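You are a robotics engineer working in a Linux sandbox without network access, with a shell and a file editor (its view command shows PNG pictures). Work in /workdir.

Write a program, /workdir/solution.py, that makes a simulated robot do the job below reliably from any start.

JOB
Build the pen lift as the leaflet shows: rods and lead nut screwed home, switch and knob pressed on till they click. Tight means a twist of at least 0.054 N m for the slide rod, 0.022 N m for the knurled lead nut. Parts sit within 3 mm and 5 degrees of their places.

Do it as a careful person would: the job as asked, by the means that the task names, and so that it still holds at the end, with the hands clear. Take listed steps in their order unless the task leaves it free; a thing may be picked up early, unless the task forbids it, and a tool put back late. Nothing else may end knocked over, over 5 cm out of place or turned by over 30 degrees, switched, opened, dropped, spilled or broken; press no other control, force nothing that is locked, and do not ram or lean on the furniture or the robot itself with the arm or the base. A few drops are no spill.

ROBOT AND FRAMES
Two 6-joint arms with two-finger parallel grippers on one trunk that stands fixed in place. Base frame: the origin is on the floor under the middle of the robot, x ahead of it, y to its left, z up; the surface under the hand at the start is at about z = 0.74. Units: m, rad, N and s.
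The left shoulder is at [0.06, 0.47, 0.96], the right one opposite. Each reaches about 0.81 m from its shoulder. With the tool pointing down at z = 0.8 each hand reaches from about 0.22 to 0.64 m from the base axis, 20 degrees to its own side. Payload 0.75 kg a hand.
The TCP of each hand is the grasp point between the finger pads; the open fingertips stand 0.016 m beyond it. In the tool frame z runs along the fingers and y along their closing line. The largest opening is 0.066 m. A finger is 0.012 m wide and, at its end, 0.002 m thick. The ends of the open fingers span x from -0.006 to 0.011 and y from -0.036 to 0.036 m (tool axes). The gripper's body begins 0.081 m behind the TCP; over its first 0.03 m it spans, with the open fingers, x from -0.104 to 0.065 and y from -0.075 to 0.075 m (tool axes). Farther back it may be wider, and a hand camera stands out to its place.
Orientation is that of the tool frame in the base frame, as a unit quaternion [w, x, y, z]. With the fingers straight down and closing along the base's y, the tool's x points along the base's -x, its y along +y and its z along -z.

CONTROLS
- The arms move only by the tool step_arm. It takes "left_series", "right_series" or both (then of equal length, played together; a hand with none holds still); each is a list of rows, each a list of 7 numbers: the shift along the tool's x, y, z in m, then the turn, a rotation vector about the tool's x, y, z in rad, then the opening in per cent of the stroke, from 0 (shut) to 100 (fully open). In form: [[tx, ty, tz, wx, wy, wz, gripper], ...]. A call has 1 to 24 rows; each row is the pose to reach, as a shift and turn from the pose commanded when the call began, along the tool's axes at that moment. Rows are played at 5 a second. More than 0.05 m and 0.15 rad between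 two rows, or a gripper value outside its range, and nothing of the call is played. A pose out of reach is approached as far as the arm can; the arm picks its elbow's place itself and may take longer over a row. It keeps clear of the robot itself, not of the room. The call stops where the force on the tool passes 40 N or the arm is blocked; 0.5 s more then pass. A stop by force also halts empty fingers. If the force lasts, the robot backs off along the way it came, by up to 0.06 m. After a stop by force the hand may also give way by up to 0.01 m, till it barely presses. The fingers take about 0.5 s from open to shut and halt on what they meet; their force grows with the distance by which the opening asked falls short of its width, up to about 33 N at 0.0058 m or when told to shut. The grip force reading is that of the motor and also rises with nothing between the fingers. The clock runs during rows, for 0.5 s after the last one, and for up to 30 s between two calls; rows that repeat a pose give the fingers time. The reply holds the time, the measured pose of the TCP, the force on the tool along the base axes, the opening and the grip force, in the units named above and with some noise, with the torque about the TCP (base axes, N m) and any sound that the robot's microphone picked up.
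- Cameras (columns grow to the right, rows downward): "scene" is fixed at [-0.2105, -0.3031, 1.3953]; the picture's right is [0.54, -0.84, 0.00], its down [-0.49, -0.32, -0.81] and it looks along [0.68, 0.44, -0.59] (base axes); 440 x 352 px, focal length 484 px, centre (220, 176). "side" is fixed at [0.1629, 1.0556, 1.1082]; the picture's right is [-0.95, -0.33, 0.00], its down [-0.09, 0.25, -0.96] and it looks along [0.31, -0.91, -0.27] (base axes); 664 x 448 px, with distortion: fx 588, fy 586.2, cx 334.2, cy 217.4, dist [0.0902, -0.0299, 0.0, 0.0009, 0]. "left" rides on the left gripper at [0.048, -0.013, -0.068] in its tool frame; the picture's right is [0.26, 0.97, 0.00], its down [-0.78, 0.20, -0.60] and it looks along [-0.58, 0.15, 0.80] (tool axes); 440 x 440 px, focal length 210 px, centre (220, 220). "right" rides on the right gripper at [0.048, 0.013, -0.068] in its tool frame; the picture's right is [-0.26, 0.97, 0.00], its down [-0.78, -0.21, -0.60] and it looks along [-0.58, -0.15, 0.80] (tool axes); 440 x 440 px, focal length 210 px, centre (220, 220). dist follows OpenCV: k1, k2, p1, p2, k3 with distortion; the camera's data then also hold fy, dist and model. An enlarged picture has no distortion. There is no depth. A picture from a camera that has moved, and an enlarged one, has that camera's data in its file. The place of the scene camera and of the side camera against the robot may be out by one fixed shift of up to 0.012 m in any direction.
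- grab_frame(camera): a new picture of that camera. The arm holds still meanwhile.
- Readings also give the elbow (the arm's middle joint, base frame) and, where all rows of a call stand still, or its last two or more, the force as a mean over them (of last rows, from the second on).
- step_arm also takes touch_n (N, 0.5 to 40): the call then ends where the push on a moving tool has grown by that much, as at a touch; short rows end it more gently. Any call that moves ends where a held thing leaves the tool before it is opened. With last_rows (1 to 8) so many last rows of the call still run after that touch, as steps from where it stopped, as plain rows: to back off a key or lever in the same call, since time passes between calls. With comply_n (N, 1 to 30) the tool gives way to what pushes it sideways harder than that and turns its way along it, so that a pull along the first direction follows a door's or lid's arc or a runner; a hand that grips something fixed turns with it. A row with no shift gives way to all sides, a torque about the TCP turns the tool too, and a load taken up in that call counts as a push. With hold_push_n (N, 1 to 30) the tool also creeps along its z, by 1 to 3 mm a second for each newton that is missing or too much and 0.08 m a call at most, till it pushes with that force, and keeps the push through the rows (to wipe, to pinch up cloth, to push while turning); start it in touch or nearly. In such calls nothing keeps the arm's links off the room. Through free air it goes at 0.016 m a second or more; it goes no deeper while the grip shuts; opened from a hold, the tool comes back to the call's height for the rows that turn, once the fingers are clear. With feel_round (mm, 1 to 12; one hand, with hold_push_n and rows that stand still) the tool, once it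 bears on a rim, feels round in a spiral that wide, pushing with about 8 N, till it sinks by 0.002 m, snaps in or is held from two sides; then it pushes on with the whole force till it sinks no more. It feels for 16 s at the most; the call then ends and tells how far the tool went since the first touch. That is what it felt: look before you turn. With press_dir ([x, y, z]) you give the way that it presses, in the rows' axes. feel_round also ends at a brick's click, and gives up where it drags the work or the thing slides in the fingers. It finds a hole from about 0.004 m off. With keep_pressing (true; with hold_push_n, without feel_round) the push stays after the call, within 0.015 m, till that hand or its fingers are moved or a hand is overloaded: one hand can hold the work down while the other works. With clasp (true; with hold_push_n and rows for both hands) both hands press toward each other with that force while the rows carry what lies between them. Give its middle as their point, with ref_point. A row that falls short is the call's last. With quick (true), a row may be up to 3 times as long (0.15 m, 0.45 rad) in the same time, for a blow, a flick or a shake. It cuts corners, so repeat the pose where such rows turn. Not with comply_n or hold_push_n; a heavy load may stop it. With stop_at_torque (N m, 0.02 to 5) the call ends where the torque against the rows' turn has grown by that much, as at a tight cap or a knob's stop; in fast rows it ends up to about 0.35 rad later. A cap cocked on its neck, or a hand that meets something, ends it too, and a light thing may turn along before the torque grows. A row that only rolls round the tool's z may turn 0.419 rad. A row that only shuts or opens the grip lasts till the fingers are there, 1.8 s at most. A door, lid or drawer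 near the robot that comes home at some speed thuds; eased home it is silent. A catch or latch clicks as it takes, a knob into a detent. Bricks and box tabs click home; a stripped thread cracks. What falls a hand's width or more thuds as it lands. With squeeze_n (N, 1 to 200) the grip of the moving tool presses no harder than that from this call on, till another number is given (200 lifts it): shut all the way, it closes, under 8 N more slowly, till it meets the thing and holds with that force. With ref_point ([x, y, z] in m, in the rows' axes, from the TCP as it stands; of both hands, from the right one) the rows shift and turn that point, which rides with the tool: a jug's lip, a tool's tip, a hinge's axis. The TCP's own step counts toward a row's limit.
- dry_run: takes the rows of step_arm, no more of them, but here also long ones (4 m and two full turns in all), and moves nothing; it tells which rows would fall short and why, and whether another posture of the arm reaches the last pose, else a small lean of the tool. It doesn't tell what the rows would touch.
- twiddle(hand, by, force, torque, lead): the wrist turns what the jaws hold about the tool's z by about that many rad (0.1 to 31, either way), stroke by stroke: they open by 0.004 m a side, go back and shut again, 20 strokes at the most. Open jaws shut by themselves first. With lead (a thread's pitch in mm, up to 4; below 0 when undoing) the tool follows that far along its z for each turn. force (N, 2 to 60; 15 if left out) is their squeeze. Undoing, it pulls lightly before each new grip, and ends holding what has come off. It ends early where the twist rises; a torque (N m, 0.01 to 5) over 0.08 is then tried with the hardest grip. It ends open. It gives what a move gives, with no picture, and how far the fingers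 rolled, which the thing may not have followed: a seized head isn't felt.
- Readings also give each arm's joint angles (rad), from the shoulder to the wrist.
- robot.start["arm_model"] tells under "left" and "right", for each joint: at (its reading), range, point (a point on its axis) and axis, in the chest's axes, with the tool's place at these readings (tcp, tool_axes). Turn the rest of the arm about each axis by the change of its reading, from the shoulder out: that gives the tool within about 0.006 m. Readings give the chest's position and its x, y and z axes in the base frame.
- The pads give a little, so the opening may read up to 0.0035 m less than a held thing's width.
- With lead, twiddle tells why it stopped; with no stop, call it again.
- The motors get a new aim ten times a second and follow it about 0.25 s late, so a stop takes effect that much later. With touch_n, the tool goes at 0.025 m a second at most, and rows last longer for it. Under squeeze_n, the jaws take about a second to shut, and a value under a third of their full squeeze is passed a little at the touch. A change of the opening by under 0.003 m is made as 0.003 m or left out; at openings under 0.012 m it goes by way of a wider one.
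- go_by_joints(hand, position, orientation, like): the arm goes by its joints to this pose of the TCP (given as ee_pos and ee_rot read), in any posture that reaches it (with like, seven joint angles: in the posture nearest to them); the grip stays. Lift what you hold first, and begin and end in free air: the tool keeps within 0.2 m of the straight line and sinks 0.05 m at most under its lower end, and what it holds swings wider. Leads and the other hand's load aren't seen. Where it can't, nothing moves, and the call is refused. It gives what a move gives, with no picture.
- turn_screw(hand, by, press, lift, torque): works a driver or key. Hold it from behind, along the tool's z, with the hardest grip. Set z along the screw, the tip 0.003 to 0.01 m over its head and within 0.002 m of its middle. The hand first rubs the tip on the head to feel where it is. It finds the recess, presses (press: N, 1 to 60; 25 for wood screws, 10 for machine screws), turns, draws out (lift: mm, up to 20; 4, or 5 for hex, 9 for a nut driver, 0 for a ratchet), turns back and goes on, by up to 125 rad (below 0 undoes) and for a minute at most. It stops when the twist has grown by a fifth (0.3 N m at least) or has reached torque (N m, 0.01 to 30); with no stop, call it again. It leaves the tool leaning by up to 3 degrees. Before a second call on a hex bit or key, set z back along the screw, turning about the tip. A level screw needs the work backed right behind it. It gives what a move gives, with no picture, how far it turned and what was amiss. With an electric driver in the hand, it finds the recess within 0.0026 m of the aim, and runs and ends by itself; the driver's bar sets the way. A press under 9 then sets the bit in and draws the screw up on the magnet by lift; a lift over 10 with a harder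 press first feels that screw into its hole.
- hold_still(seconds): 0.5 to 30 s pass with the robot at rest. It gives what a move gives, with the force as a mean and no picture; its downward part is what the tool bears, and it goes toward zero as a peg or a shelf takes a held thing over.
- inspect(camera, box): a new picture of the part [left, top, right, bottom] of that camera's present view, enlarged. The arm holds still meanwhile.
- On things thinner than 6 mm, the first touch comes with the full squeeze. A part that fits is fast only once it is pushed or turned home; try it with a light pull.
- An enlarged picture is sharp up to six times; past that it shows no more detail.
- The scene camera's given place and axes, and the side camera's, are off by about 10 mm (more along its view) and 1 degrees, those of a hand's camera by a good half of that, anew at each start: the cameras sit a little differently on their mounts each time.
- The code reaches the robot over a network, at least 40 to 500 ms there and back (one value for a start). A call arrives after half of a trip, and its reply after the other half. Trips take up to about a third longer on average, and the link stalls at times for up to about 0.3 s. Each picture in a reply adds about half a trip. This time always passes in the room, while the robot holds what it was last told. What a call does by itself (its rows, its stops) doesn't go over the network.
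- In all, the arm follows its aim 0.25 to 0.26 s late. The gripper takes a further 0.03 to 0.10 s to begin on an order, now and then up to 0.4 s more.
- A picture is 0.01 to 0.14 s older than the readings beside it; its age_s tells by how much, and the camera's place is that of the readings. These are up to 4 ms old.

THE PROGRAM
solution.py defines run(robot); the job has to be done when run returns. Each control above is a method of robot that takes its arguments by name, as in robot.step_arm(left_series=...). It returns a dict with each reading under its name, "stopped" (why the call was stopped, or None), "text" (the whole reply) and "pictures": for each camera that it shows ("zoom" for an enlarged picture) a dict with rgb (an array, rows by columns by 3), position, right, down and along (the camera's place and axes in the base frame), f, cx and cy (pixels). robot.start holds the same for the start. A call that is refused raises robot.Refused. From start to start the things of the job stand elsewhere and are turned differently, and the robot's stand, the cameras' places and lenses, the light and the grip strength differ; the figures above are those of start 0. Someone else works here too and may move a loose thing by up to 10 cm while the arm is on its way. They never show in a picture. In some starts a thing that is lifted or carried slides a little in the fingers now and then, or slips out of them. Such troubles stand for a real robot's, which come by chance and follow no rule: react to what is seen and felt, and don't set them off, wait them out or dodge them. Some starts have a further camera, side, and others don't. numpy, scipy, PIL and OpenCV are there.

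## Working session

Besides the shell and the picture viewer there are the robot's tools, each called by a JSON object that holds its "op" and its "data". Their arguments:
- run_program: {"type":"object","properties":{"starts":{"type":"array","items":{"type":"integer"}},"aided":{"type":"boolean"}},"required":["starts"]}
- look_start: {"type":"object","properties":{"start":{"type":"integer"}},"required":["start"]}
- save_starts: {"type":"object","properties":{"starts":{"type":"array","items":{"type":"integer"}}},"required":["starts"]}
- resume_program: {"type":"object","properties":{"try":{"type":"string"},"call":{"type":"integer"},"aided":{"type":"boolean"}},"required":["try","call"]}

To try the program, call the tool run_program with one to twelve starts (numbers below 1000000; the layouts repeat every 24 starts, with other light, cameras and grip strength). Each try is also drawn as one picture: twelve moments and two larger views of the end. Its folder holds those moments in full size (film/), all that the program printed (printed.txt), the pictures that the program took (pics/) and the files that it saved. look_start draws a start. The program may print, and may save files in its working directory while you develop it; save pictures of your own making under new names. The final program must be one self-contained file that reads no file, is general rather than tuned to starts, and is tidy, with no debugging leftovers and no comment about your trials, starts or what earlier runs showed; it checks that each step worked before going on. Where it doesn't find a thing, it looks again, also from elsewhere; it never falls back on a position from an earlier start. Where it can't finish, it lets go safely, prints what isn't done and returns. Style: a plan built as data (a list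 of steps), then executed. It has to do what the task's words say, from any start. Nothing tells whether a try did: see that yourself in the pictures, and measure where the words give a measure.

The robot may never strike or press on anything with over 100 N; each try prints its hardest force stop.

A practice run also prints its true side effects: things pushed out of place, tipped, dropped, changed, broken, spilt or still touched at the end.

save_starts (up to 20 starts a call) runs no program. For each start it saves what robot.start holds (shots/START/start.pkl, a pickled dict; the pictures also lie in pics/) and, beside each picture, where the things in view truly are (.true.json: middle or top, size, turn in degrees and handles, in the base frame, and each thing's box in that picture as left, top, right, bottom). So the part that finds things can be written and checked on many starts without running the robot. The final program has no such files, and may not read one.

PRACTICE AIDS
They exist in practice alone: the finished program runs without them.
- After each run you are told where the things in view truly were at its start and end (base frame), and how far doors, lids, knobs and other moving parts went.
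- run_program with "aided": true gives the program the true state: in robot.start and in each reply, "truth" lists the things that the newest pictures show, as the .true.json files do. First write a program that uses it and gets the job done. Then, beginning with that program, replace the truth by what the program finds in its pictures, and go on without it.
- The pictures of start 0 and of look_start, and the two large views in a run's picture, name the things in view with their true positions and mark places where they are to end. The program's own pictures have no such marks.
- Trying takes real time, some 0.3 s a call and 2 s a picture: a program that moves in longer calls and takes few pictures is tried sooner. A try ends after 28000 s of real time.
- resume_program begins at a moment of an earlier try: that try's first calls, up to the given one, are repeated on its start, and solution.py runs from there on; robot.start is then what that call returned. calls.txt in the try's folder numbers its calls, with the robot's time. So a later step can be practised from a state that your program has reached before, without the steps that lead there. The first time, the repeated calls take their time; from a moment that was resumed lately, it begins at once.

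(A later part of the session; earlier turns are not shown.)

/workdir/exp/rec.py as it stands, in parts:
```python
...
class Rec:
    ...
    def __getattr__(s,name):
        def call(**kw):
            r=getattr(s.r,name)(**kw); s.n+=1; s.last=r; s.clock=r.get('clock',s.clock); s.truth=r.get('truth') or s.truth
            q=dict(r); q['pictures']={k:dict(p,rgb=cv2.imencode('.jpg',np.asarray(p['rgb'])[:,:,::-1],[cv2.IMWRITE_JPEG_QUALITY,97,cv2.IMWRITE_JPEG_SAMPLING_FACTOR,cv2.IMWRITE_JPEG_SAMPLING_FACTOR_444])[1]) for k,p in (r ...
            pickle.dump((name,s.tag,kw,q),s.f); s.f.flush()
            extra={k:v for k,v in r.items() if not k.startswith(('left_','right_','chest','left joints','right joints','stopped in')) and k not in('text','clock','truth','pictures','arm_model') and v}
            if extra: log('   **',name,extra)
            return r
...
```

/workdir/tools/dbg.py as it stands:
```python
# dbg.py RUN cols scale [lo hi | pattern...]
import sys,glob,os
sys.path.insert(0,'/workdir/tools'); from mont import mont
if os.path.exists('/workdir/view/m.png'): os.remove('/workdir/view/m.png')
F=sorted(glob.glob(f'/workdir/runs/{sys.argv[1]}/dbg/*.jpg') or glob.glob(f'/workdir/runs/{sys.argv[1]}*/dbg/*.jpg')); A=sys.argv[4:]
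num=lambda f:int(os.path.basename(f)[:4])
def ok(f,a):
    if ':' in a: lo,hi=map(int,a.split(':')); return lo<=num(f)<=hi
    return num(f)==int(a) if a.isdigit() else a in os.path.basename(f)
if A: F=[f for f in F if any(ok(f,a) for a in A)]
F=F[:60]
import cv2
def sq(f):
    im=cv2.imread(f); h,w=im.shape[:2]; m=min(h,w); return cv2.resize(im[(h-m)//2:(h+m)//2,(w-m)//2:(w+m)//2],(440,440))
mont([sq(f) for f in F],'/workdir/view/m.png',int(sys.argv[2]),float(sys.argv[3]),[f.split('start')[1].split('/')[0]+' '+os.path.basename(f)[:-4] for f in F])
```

```bash
cd /workdir; cat runs/025*/log.txt | grep -v 'true slide\|stroke\|screwed\|SAVED' | cut -c1-250
```

```text
0 0s == grasp lead nut left cost 0.45 lean 0.00 cpu 0.15
3 649s hover lead nut sup 0.48 n 181 [0.2 3.1 2.1] [-0.  -0.6  0. ]
9 660s gripped [-0.5  0.8 -0.2] 20.30 33.50
11 662s held lead nut sup 0.52 n 141 [ 0.7 -0.1 -1.8] [-0.1 -0.5 -0. ]
14 672s base sup 0.93 n 125 [-0.2 -0.4 -0.1] [ 0.   0.  -0.1]
15 672s guide motor sup 0.71 n 40 [0.7 0.2 0. ] [ 0. -0.  0.]
16 672s held lead nut sup 0.56 n 141 [0. 0. 0.] [0.  0.1 0. ]
17 676s over entry 88.00 [-0.5 -0.1 -0.4]
18 678s entered [-1.7  0.1 -6. ]
19 681s over entry 38.00 [ 0.8 -0.1  0.5]
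20 683s entered [-1.4  0.1 -4.5]
21 685s over entry 7.50 [ 0.2  0.5 -0. ]
22 687s entered [-0.  -0.3  0.5]
23 691s turned [-0.5 -0.   7.5] -2.88 [-0.19, 0.0, 0.06]
26 698s    true pen lift base [0.506, 0.233, 0.755] -101.00 tilt 0 [0.74, 0.77]
26 698s    true knurled lead nut [0.516, 0.232, 0.834] 76.00 tilt 0 [0.826, 0.842]
26 698s part height 8.06
28 705s turned [-0.3 -0.6  7.9] -2.89 [0.06, 0.04, -0.01]
31 712s    true knurled lead nut [0.516, 0.231, 0.833] 106.00 tilt 0 [0.825, 0.841]
31 712s part height 7.22
33 719s turned [-0.3 -0.6  7.5] -2.89 [0.02, 0.13, -0.01]
36 726s    true knurled lead nut [0.516, 0.231, 0.832] 133.00 tilt 0 [0.824, 0.84]
36 726s part height 6.18
38 733s turned [-0.4 -0.4  6.7] -2.89 [0.06, 0.08, 0.01]
41 740s    true knurled lead nut [0.516, 0.231, 0.831] 161.00 tilt 0 [0.823, 0.839]
41 740s part height 5.22
43 747s turned [ 0.3 -0.6  6. ] -2.89 [0.02, 0.09, -0.03]
46 753s    true knurled lead nut [0.516, 0.231, 0.83] -170.00 tilt 0 [0.822, 0.838]
46 753s part height 4.04
48 761s turned [ 0.4 -0.5  4.4] -2.89 [-0.02, -0.12, 0.0]
51 767s    true knurled lead nut [0.516, 0.231, 0.829] -141.00 tilt 0 [0.821, 0.837]
51 767s part height 3.04
53 775s turned [ 0.  -0.4  3.3] -2.89 [0.1, 0.04, 0.09]
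56 782s    true knurled lead nut [0.516, 0.231, 0.828] -103.00 tilt 0 [0.82, 0.836]
56 782s part height 2.26
58 789s turned [-0.  -0.7  2.9] -2.88 [0.24, 0.3, 0.08]
61 796s part height 1.87
63 804s turned [ 0.7 -0.5  2.3] -2.89 [0.21, 0.27, 0.04]
67 813s part height 1.94
73 824s torques [0.14, 0.16, 0.1, 0.15, 0.2]
77 830s torques [0.09, 0.02, -0.01]
77 830s twist 0.12
79 832s placed lead nut sup 0.52 n 140 [0.8 0.3 2.2] [-0.2 -0.3 -0. ]
80 832s == grasp switch right cost 1.09 lean 30.00 cpu 0.04
83 843s hover switch sup 0.73 n 150 [ 1.1 -1.1 -0.7] [ 0.5 -0.5  0.2]
86 849s gripped [ 0.2 -0.3 -0.4] 10.80 32.70
88 851s held switch sup 0.65 n 86 [-0.9 -0.1 -0.6] [0.2 1.4 0.4]
88 851s put down 3.33 [360.  130.  738.6]
90 856s held switch sup 0.66 n 86 [-0. -0.  0.] [-0.1 -0.1  0. ]
93 863s == grasp switch left cost 0.01 lean 0.00 cpu 0.12
97 874s hover switch sup 0.72 n 150 [ 0.7 -0.3  0.8] [-1.1  0.5 -0.1]
103 885s gripped [ 0.1 -0.4  0.7] 18.90 33.10
105 888s held switch sup 0.70 n 91 [ 0.1  0.1 -0.6] [-0.4 -0.1  0.2]
107 893s base sup 0.82 n 110 [0.5 0.3 0.1] [-0.  0.  0.]
108 893s guide carriage sup 0.51 n 37 [ 0.2 -0.8 -0. ] [-0.  0. -0.]
109 893s held switch sup 0.68 n 91 [-0.1 -0.1  0.4] [0.5 0.1 0.1]
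111 898s over entry 3.50 [ 0.2 -0.3  0.7]
112 901s entered [-0.2 -0.6 -2.4]
113 906s wiggled [ 0.2 -0.5  1.2]
114 908s pressed 2 [ 0.1 -0.5  1.1] [-15.3, 9.9, 3.6]
115 910s pressed 3 [ 0.2 -0.8  1. ] [3.5, -0.3, 6.0]
116 912s pressed 4 [ 0.6 -0.9  0.8] [12.0, -7.3, 15.6]
120 917s seen sup 0.65 n 150 [ 0.1 -0.4  3.3] [ 0.4 -0.4  0.4]
128 929s    ** step_arm {'heard': 'snap'}
128 929s top 3 [ 0.2 -0.3  1.7] [-6.4, 4.6, 9.7] [-3.  -4.9 -7.8  0.1  3.8 -3. ]
129 931s top 6 [ 0.2 -0.2  1.7] [-16.1, 7.8, 7.8] [ 1.6 -9.4 -3.3  0.3  6.5  0.5]
130 933s top 9 [ 0.1 -0.1  1.7] [14.6, -7.5, 6.5] [ -2.9  21.2 -12.    3.7   1.6  -5.2]
131 935s top 12 [ 0.2 -0.3  1.5] [-4.2, 3.6, 19.5] [ -3.1 -28.7  -6.    2.5   1.7  -3.7]
132 937s top 15 [ 0.3 -0.2  1.3] [-1.7, 0.8, 25.5] [ -0.3 -38.4 -22.6   2.7   4.4  -2.8]
133 940s top 18 [ 0.3 -0.2  1.3] [5.6, -2.4, 29.1] [ -2.6 -47.  -17.4   4.   -0.5  -5.9]
134 942s top 21 [ 0.2 -0.2  1.2] [0.9, -0.6, 31.8] [ -1.4 -55.1 -22.2   1.6   1.1  -3.8]
135 944s    ** step_arm {'stopped': 'stopped in row 6 (left hand): the force on the tool passed its limit at 40 N (the readings are from after the stop); the commanded pose is now the measured one', 'stops so far': '1, the hardest at 40 N'}
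135 944s Traceback (most recent call last): | line 1670, in run | line 1663, in do_step | line 1410, in insert | line 1556, in press | line 653, in glide | line 637, in follow | line 621, in play | <run_path>.Trouble: the left arm was stopped: stoppe
138 946s    ** step_arm {'stops so far': '1, the hardest at 40 N'}
139 947s    ** go_by_joints {'stops so far': '1, the hardest at 40 N'}
140 951s    ** step_arm {'stops so far': '1, the hardest at 40 N'}
140 951s == grasp bumper left cost 0.50 lean 10.00 cpu 0.44
141 957s    ** step_arm {'stops so far': '1, the hardest at 40 N'}
142 959s    ** step_arm {'stops so far': '1, the hardest at 40 N'}
143 959s hover bumper sup 0.76 n 110 [0.9 1.8 1.1] [0.1 0.2 0. ]
144 961s    ** step_arm {'stops so far': '1, the hardest at 40 N'}
145 963s    ** step_arm {'stops so far': '1, the hardest at 40 N'}
146 965s    ** step_arm {'stops so far': '1, the hardest at 40 N'}
147 967s    ** step_arm {'stops so far': '1, the hardest at 40 N'}
148 968s    ** step_arm {'stops so far': '1, the hardest at 40 N'}
149 970s    ** step_arm {'stops so far': '1, the hardest at 40 N'}
149 970s gripped [ 0.6 -0.2  0.5] 19.70 33.10
150 973s    ** step_arm {'stops so far': '1, the hardest at 40 N'}
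151 973s held bumper sup 0.50 n 91 [-2.1  0.3  1.5] [ 0.5 -1.4 -0. ]
152 978s    ** step_arm {'stops so far': '1, the hardest at 40 N'}
153 978s base sup 0.77 n 165 [-0.1  0.4 -0.1] [ 0.   0.  -0.1]
154 978s guide slide rod sup 0.55 n 73 [1.4 0.  0. ] [ 0.  0. -0.]
155 978s held bumper sup 0.44 n 92 [ 0.2 -0.1 -0.8] [1.9 2.3 0.1]
156 981s    ** step_arm {'stops so far': '1, the hardest at 40 N'}
157 983s    ** step_arm {'stops so far': '1, the hardest at 40 N'}
158 984s    ** step_arm {'stops so far': '1, the hardest at 40 N'}
158 984s over entry 48.00 [-0.5 -0.1 -0.3]
159 987s    ** step_arm {'stops so far': '1, the hardest at 40 N'}
159 987s entered [-1.7  0.3 -5.7]
160 989s    ** step_arm {'stops so far': '1, the hardest at 40 N'}
160 989s entered [-0.5 -0.8 -0.8]
161 994s    ** step_arm {'stops so far': '1, the hardest at 40 N'}
161 994s wiggled [-0.5 -0.4 -5.3]
162 994s held bumper sup 0.46 n 91 [-0.1 -0.   0.3] [-0.4 -0.5  0. ]
163 998s    ** step_arm {'stops so far': '1, the hardest at 40 N'}
163 998s down [ 0.1 -0.9 -0.3] 0.00
164 999s    ** step_arm {'stops so far': '1, the hardest at 40 N'}
165 1002s    ** step_arm {'stops so far': '1, the hardest at 40 N'}
166 1002s placed bumper sup 0.74 n 112 [ 0.6 -0.2  0.5] [-0.1 -0.1  0. ]
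167 1002s    true rubber bumper [0.506, 0.18, 0.842] -34.00 tilt 0 [0.837, 0.847]
167 1002s    true rubber bumper [0.47, 0.0, 0.754] -90.00 tilt 0 [0.749, 0.759]
167 1002s == grasp bumper left cost 0.77 lean 20.00 cpu 0.15
168 1007s    ** step_arm {'stops so far': '1, the hardest at 40 N'}
169 1007s hover bumper sup 0.75 n 136 [0.9 1.6 0.9] [0.7 1.1 0. ]
170 1009s    ** step_arm {'stops so far': '1, the hardest at 40 N'}
171 1011s    ** step_arm {'stops so far': '1, the hardest at 40 N'}
172 1012s    ** step_arm {'stops so far': '1, the hardest at 40 N'}
173 1014s    ** step_arm {'stops so far': '1, the hardest at 40 N'}
174 1016s    ** step_arm {'stops so far': '1, the hardest at 40 N'}
175 1017s    ** step_arm {'stops so far': '1, the hardest at 40 N'}
175 1017s gripped [-1.1  1.  -2. ] 19.70 33.00
176 1020s    ** step_arm {'stops so far': '1, the hardest at 40 N'}
177 1020s held bumper sup 0.45 n 97 [-1.1  0.1  0.4] [ 1.  -0.7 -0. ]
178 1025s    ** step_arm {'stops so far': '1, the hardest at 40 N'}
179 1025s base sup 0.87 n 36 [-0.6 -0.4  0.1] [ 0.   0.  -0.3]
180 1025s guide slide rod sup 0.54 n 73 [1.5 0.1 0. ] [-0.  0.  0.]
181 1025s held bumper sup 0.46 n 98 [-0.   0.   0.1] [ 1.  -0.5 -0.1]
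182 1029s    ** step_arm {'stops so far': '1, the hardest at 40 N'}
183 1030s    ** step_arm {'stops so far': '1, the hardest at 40 N'}
184 1032s    ** step_arm {'stops so far': '1, the hardest at 40 N'}
185 1034s    ** step_arm {'stops so far': '1, the hardest at 40 N'}
185 1034s over entry 48.00 [ 0.5 -0.3  0.2]
186 1036s    ** step_arm {'stops so far': '1, the hardest at 40 N'}
186 1036s entered [-1.5  0.3 -5.3]
187 1039s    ** step_arm {'stops so far': '1, the hardest at 40 N'}
187 1039s entered [-0.8 -0.5 -0.6]
188 1044s    ** step_arm {'stops so far': '1, the hardest at 40 N'}
188 1044s wiggled [-0.1 -0.6 -2.6]
189 1044s held bumper sup 0.46 n 98 [ 0.   0.1 -0.1] [ 0.3 -0.  -0. ]
190 1048s    ** step_arm {'stops so far': '1, the hardest at 40 N'}
190 1048s down [-0.1 -0.7 -0.2] 0.00
191 1049s    ** step_arm {'stops so far': '1, the hardest at 40 N'}
192 1052s    ** step_arm {'stops so far': '1, the hardest at 40 N'}
193 1052s placed bumper sup 0.71 n 102 [ 0.8  0.3 -0.1] [-0.1  0.1  0. ]
194 1052s    true rubber bumper [0.526, 0.282, 0.842] -57.00 tilt 0 [0.837, 0.847]
194 1052s == grasp bridge left cost 0.01 lean 0.00 cpu 0.08
195 1058s    ** step_arm {'stops so far': '1, the hardest at 40 N'}
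196 1058s hover bridge sup 0.45 n 192 [3.7 3.3 0.3] [-0.5  0.6  0.5]
197 1060s    ** step_arm {'stops so far': '1, the hardest at 40 N'}
198 1062s    ** step_arm {'stops so far': '1, the hardest at 40 N'}
199 1064s    ** step_arm {'stops so far': '1, the hardest at 40 N'}
199 1064s gripped [ 0.  -0.5 -0.1] 27.00 32.80
200 1066s    ** step_arm {'stops so far': '1, the hardest at 40 N'}
201 1066s held bridge sup 0.89 n 152 [ 4.   0.  -7.8] [ 0.4  6.4 -0.2]
202 1072s    ** step_arm {'stops so far': '1, the hardest at 40 N'}
203 1072s base sup 0.93 n 39 [ 0.4 -0.4  0. ] [-0.   0.   0.6]
204 1072s guide motor sup 0.68 n 40 [1.  1.2 0. ] [-0. -0.  0.]
205 1072s held bridge sup 0.86 n 152 [ 0. -0.  0.] [ 0.2  0.  -0.1]
206 1075s    ** step_arm {'stops so far': '1, the hardest at 40 N'}
207 1077s    ** step_arm {'stops so far': '1, the hardest at 40 N'}
208 1079s    ** step_arm {'stops so far': '1, the hardest at 40 N'}
208 1079s over entry 34.00 [ 0.3  0.4 -0.8]
209 1081s    ** step_arm {'stops so far': '1, the hardest at 40 N'}
209 1081s entered [-0.5 -0.5 -2.3]
210 1087s    ** step_arm {'stops so far': '1, the hardest at 40 N'}
210 1087s wiggled [-0.7 -0.1 -6.9]
211 1087s held bridge sup 0.88 n 152 [ 0. -0. -0.] [ 0.2  0.  -0. ]
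212 1089s    ** step_arm {'stops so far': '1, the hardest at 40 N'}
212 1089s over entry 11.00 [ 1.   1.1 -0.4]
213 1092s    ** step_arm {'stops so far': '1, the hardest at 40 N'}
213 1092s entered [-0.9 -1.2 -4.2]
214 1094s    ** step_arm {'stops so far': '1, the hardest at 40 N'}
214 1094s down [-0.5 -1.2  1.6] 0.00
215 1095s    ** step_arm {'stops so far': '1, the hardest at 40 N'}
216 1098s    ** step_arm {'stops so far': '1, the hardest at 40 N'}
217 1098s placed bridge sup 0.92 n 161 [0.7 0.6 1.9] [-0.6  0.1 -0.1]
218 1098s    true top bridge [0.516, 0.231, 0.881] -101.00 tilt 0 [0.875, 0.887]
218 1098s == grasp red bearing right cost 0.35 lean 10.00 cpu 0.09
219 1102s    ** step_arm {'stops so far': '1, the hardest at 40 N'}
220 1107s    ** step_arm {'stops so far': '1, the hardest at 40 N'}
221 1107s hover red bearing sup 0.60 n 177 [ 1.3  2.1 -1.8] [-1.3  1.7  0. ]
222 1110s    ** step_arm {'stops so far': '1, the hardest at 40 N'}
223 1112s    ** step_arm {'stops so far': '1, the hardest at 40 N'}
224 1113s    ** step_arm {'stops so far': '1, the hardest at 40 N'}
225 1115s    ** step_arm {'stops so far': '1, the hardest at 40 N'}
225 1115s gripped [0.  0.2 0.8] 17.50 33.00
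226 1118s    ** step_arm {'stops so far': '1, the hardest at 40 N'}
227 1118s held red bearing sup 0.71 n 130 [ 0.1 -0.3 -0.9] [-0.2 -0.   0. ]
227 1118s put down 3.19 [300.    0.  738.6]
228 1122s    ** step_arm {'stops so far': '1, the hardest at 40 N'}
229 1122s held red bearing sup 0.68 n 130 [-0.3 -0.1  0.5] [ 0.4 -0.4 -0. ]
230 1125s    ** step_arm {'stops so far': '1, the hardest at 40 N'}
231 1127s    ** step_arm {'stops so far': '1, the hardest at 40 N'}
232 1129s    ** step_arm {'stops so far': '1, the hardest at 40 N'}
232 1129s == grasp red bearing left cost 0.01 lean 0.00 cpu 0.17
233 1134s    ** step_arm {'stops so far': '1, the hardest at 40 N'}
234 1139s    ** step_arm {'stops so far': '1, the hardest at 40 N'}
235 1139s hover red bearing sup 0.70 n 177 [-1.5 -2.2 -1.2] [ 0.9 -1.3 -0. ]
236 1142s    ** step_arm {'stops so far': '1, the hardest at 40 N'}
237 1144s    ** step_arm {'stops so far': '1, the hardest at 40 N'}
238 1145s    ** step_arm {'stops so far': '1, the hardest at 40 N'}
239 1147s    ** step_arm {'stops so far': '1, the hardest at 40 N'}
240 1149s    ** step_arm {'stops so far': '1, the hardest at 40 N'}
241 1150s    ** step_arm {'stops so far': '1, the hardest at 40 N'}
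241 1150s gripped [-0.8  0.8 -1.8] 17.50 33.50
242 1153s    ** step_arm {'stops so far': '1, the hardest at 40 N'}
243 1153s held red bearing sup 0.73 n 134 [-0.7  0.4 -0.6] [ 0.  -1.8 -0. ]
244 1159s    ** step_arm {'stops so far': '1, the hardest at 40 N'}
245 1161s    ** step_arm {'stops so far': '1, the hardest at 40 N'}
246 1161s base sup 0.97 n 96 [-0.2  0.1 -0.1] [-0.   0.  -0.2]
247 1161s guide motor sup 0.74 n 40 [1.  0.4 0. ] [-0.  0.  0.]
248 1161s held red bearing sup 0.68 n 133 [ 0.7 -0.1 -1.2] [-0.3  2.7  0. ]
249 1164s    ** step_arm {'stops so far': '1, the hardest at 40 N'}
250 1166s    ** step_arm {'stops so far': '1, the hardest at 40 N'}
251 1168s    ** step_arm {'stops so far': '1, the hardest at 40 N'}
252 1169s    ** step_arm {'stops so far': '1, the hardest at 40 N'}
253 1171s    ** step_arm {'stops so far': '1, the hardest at 40 N'}
253 1171s over entry 27.00 [ 0.  -0.3  0.1]
254 1173s    ** step_arm {'stops so far': '1, the hardest at 40 N'}
254 1173s entered [-0.   0.1 -6. ]
255 1175s    ** step_arm {'stops so far': '1, the hardest at 40 N'}
255 1175s down [0.3 0.2 5.5] 6.00
256 1177s    ** step_arm {'stops so far': '1, the hardest at 40 N'}
257 1180s    ** step_arm {'stops so far': '1, the hardest at 40 N'}
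258 1180s placed red bearing sup 0.52 n 108 [0.7 0.5 1.4] [-0.1  0.1  0. ]
259 1180s    true linear bearing [0.526, 0.282, 0.822] 56.00 tilt 0 [0.808, 0.837]
259 1180s    true linear bearing [0.506, 0.18, 0.822] 101.00 tilt 0 [0.808, 0.837]
259 1180s    true red-sealed bearing [0.516, 0.231, 0.886] 79.00 tilt 0 [0.882, 0.89]
259 1180s == grasp knob right cost 0.70 lean 20.00 cpu 0.10
260 1184s    ** step_arm {'stops so far': '1, the hardest at 40 N'}
261 1189s    ** step_arm {'stops so far': '1, the hardest at 40 N'}
262 1189s hover knob sup 0.59 n 193 [-0.4 -1.1 -0.8] [0.1 1.  0. ]
263 1191s    ** step_arm {'stops so far': '1, the hardest at 40 N'}
264 1193s    ** step_arm {'stops so far': '1, the hardest at 40 N'}
265 1195s    ** step_arm {'stops so far': '1, the hardest at 40 N'}
266 1196s    ** step_arm {'stops so far': '1, the hardest at 40 N'}
267 1198s    ** step_arm {'stops so far': '1, the hardest at 40 N'}
268 1200s    ** step_arm {'stops so far': '1, the hardest at 40 N'}
268 1200s gripped [0.7 0.7 0.5] 26.50 32.90
269 1202s    ** step_arm {'stops so far': '1, the hardest at 40 N'}
270 1202s held knob sup 0.55 n 124 [-0.1 -0.2  0.4] [ 0.4 -0.3 -0. ]
270 1202s put down 3.40 [300.   20.  738.6]
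271 1208s    ** step_arm {'stops so far': '1, the hardest at 40 N'}
272 1208s held knob sup 0.55 n 125 [ 0.1  0.  -0.1] [-0.3  0.4  0. ]
273 1211s    ** step_arm {'stops so far': '1, the hardest at 40 N'}
274 1212s    ** step_arm {'stops so far': '1, the hardest at 40 N'}
275 1214s    ** step_arm {'stops so far': '1, the hardest at 40 N'}
275 1214s == grasp knob left cost 0.01 lean 0.00 cpu 0.15
276 1220s    ** step_arm {'stops so far': '1, the hardest at 40 N'}
277 1225s    ** step_arm {'stops so far': '1, the hardest at 40 N'}
278 1225s hover knob sup 0.59 n 190 [ 0.6 -0.1  1. ] [-0.6 -0.5  0. ]
279 1227s    ** step_arm {'stops so far': '1, the hardest at 40 N'}
280 1229s    ** step_arm {'stops so far': '1, the hardest at 40 N'}
281 1231s    ** step_arm {'stops so far': '1, the hardest at 40 N'}
282 1232s    ** step_arm {'stops so far': '1, the hardest at 40 N'}
282 1232s gripped [-0.   0.2  0.1] 26.20 32.90
283 1235s    ** step_arm {'stops so far': '1, the hardest at 40 N'}
284 1235s held knob sup 0.55 n 133 [ 0.3 -0.2 -2.9] [-0.5 -3.9 -0. ]
285 1241s    ** step_arm {'stops so far': '1, the hardest at 40 N'}
286 1241s base sup 0.94 n 113 [-0.3  0.4 -0.1] [ 0.  0. -0.]
287 1241s guide motor sup 0.51 n 38 [ 0.6 -0.5 -0. ] [ 0. -0.  0.]
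288 1241s held knob sup 0.59 n 132 [-0. -0.  0.] [ 0.2  0.1 -0. ]
289 1245s    ** step_arm {'stops so far': '1, the hardest at 40 N'}
290 1246s    ** step_arm {'stops so far': '1, the hardest at 40 N'}
291 1248s    ** step_arm {'stops so far': '1, the hardest at 40 N'}
292 1250s    ** step_arm {'stops so far': '1, the hardest at 40 N'}
292 1250s over entry 12.00 [ 0.6 -0.1  0.2]
293 1252s    ** step_arm {'stops so far': '1, the hardest at 40 N'}
293 1252s entered [-0.6  0.4 -6.7]
294 1258s    ** step_arm {'stops so far': '1, the hardest at 40 N'}
294 1258s wiggled [ 0.8 -0.7  4.2]
295 1259s    ** step_arm {'stops so far': '1, the hardest at 40 N'}
295 1259s pressed 2 [ 0.4 -0.5  4.2] [21.7, -11.3, 3.8]
296 1261s    ** step_arm {'stops so far': '1, the hardest at 40 N'}
296 1261s pressed 3 [ 0.  -0.1  4. ] [22.2, -11.1, 5.1]
297 1263s    ** step_arm {'stops so far': '1, the hardest at 40 N'}
297 1263s pressed 4 [-0.2 -0.4  3.1] [9.5, -5.0, 16.5]
298 1265s    ** step_arm {'stops so far': '1, the hardest at 40 N'}
299 1266s    ** step_arm {'stops so far': '1, the hardest at 40 N'}
300 1268s    ** step_arm {'stops so far': '1, the hardest at 40 N'}
301 1268s seen sup 0.58 n 186 [-0.7  0.5  4.6] [-0.3 -2.7  0. ]
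304 1271s    ** step_arm {'stops so far': '1, the hardest at 40 N'}
305 1273s    ** step_arm {'stops so far': '1, the hardest at 40 N'}
306 1275s    ** step_arm {'stops so far': '1, the hardest at 40 N'}
307 1277s    ** step_arm {'stops so far': '1, the hardest at 40 N'}
307 1277s top 3 [ 0.6 -0.2  1.5] [3.1, -2.2, 13.2] [  0.8  -4.4 -10.2  -0.2   2.4  -1.7]
308 1279s    ** step_arm {'stops so far': '1, the hardest at 40 N'}
308 1279s top 6 [0.5 0.6 2.1] [7.8, -3.9, 4.3] [ 0.1 12.6 -1.5 -2.5  2.6  2.1]
309 1281s    ** step_arm {'stops so far': '1, the hardest at 40 N'}
309 1281s top 9 [0.3 0.2 1.9] [-3.6, 2.2, 0.8] [-0.9 14.9 -2.8  0.9 -0.  -2.4]
310 1283s    ** step_arm {'stops so far': '1, the hardest at 40 N'}
310 1283s top 12 [0.5 0.1 1.3] [-8.4, 4.4, 14.1] [  0.  -18.9 -10.1  -2.5   2.4   2.1]
311 1285s    ** step_arm {'stops so far': '1, the hardest at 40 N'}
311 1285s top 15 [-1.5  0.8  1.6] [-1.5, -0.5, 7.3] [  3.2   6.1 -12.8  -0.4   1.7   7.4]
312 1287s    ** step_arm {'heard': 'snap', 'stops so far': '1, the hardest at 40 N'}
312 1287s top 18 [0.2 0.3 0.3] [1.3, -0.9, 25.2] [  2.4 -42.9 -17.3  -0.    3.5   6.8]
313 1290s    ** step_arm {'stops so far': '1, the hardest at 40 N'}
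313 1290s top 21 [-1.6  0.9  0.6] [-1.1, -0.5, 13.6] [  1.5 -12.6 -12.7  -0.3  -4.1   7.4]
314 1292s    ** step_arm {'stops so far': '1, the hardest at 40 N'}
314 1292s top 24 [-0.2  0.5  0.4] [-14.2, 6.5, 27.7] [  2.4 -65.4 -15.9  -0.6  -3.6   5.4]
315 1294s    ** step_arm {'stops so far': '1, the hardest at 40 N'}
315 1294s top 27 [-0.2  0.6  0.3] [3.4, -1.1, 32.7] [  1.6 -59.9 -21.6   0.5  -1.    6.9]
316 1298s    ** step_arm {'stops so far': '1, the hardest at 40 N'}
317 1300s    ** step_arm {'stops so far': '1, the hardest at 40 N'}
318 1300s seen sup 0.42 n 190 [-0.7  0.3  3.2] [-0.5 -1.1 -0. ]
321 1303s    ** step_arm {'stops so far': '1, the hardest at 40 N'}
322 1303s placed knob sup 0.59 n 188 [-1.2  0.2  5.4] [ 0.3 -2.   0. ]
323 1303s == grasp pen left cost 0.35 lean 10.00 cpu 0.18
324 1307s    ** step_arm {'stops so far': '1, the hardest at 40 N'}
325 1307s hover pen sup 0.76 n 89 [ 1.6  2.  -0.1] [-0.2 -0.1 -0. ]
326 1310s    ** step_arm {'stops so far': '1, the hardest at 40 N'}
327 1311s    ** step_arm {'stops so far': '1, the hardest at 40 N'}
328 1313s    ** step_arm {'stops so far': '1, the hardest at 40 N'}
328 1313s gripped [ 0.4 -0.1  0.5] 9.50 33.40
329 1316s    ** step_arm {'stops so far': '1, the hardest at 40 N'}
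330 1316s held pen sup 0.65 n 77 [-0.  -0.1 -0.3] [ 0.4 -0.2  0. ]
331 1323s    ** step_arm {'stops so far': '1, the hardest at 40 N'}
332 1325s    ** step_arm {'stops so far': '1, the hardest at 40 N'}
333 1325s base sup 0.97 n 92 [ 0.8 -0.1 -0. ] [-0.  -0.   0.1]
334 1325s guide carriage sup 0.68 n 46 [ 0. -0.  0.] [-0.   0.   0.1]
335 1325s held pen sup 0.55 n 73 [ 0.2 -0.1 -0.3] [-0.2 -0.2 -0. ]
336 1328s    ** step_arm {'stops so far': '1, the hardest at 40 N'}
337 1330s    ** step_arm {'stops so far': '1, the hardest at 40 N'}
337 1330s over entry 66.00 [-0.3 -0.2 -0.3]
338 1332s    ** step_arm {'stops so far': '1, the hardest at 40 N'}
338 1332s entered [-2.3  1.4 -5.6]
339 1334s    ** step_arm {'stops so far': '1, the hardest at 40 N'}
339 1334s over entry 54.00 [0.2 0.2 0.2]
340 1337s    ** step_arm {'stops so far': '1, the hardest at 40 N'}
340 1337s entered [-1.3 -0.4 -5.1]
341 1340s    ** step_arm {'stops so far': '1, the hardest at 40 N'}
341 1340s down [-0.8 -0.5  3. ] 0.00
342 1341s    ** step_arm {'stops so far': '1, the hardest at 40 N'}
343 1344s    ** step_arm {'stops so far': '1, the hardest at 40 N'}
344 1344s placed pen sup 0.84 n 88 [-0.7  0.3  3.1] [-0.4 -0.2  0. ]
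345 1344s    true pen carriage [0.496, 0.235, 0.814] -101.00 tilt 0 [0.804, 0.824]
345 1344s    true plotter pen [0.474, 0.24, 0.812] 125.00 tilt 0 [0.758, 0.866]
345 1344s    true copper pen weight [0.609, 0.165, 0.747] -172.00 tilt 0 [0.74, 0.755]
345 1344s Traceback (most recent call last): | line 1670, in run | line 1656, in do_step | AttributeError: 'NoneType' object has no attribute 'arm'
348 1348s    ** step_arm {'stops so far': '1, the hardest at 40 N'}
349 1351s    ** step_arm {'stops so far': '1, the hardest at 40 N'}
```

```bash
cd /workdir && sed -i "s/'right joints','stopped in'))/'right joints','stopped in','stops so far'))/" exp/rec.py && python3 tools/dbg.py 025 5 0.8 108 120 121 137 151 247 258 284 301 303 318 320 322 344 345
```

```text
(no output)
```

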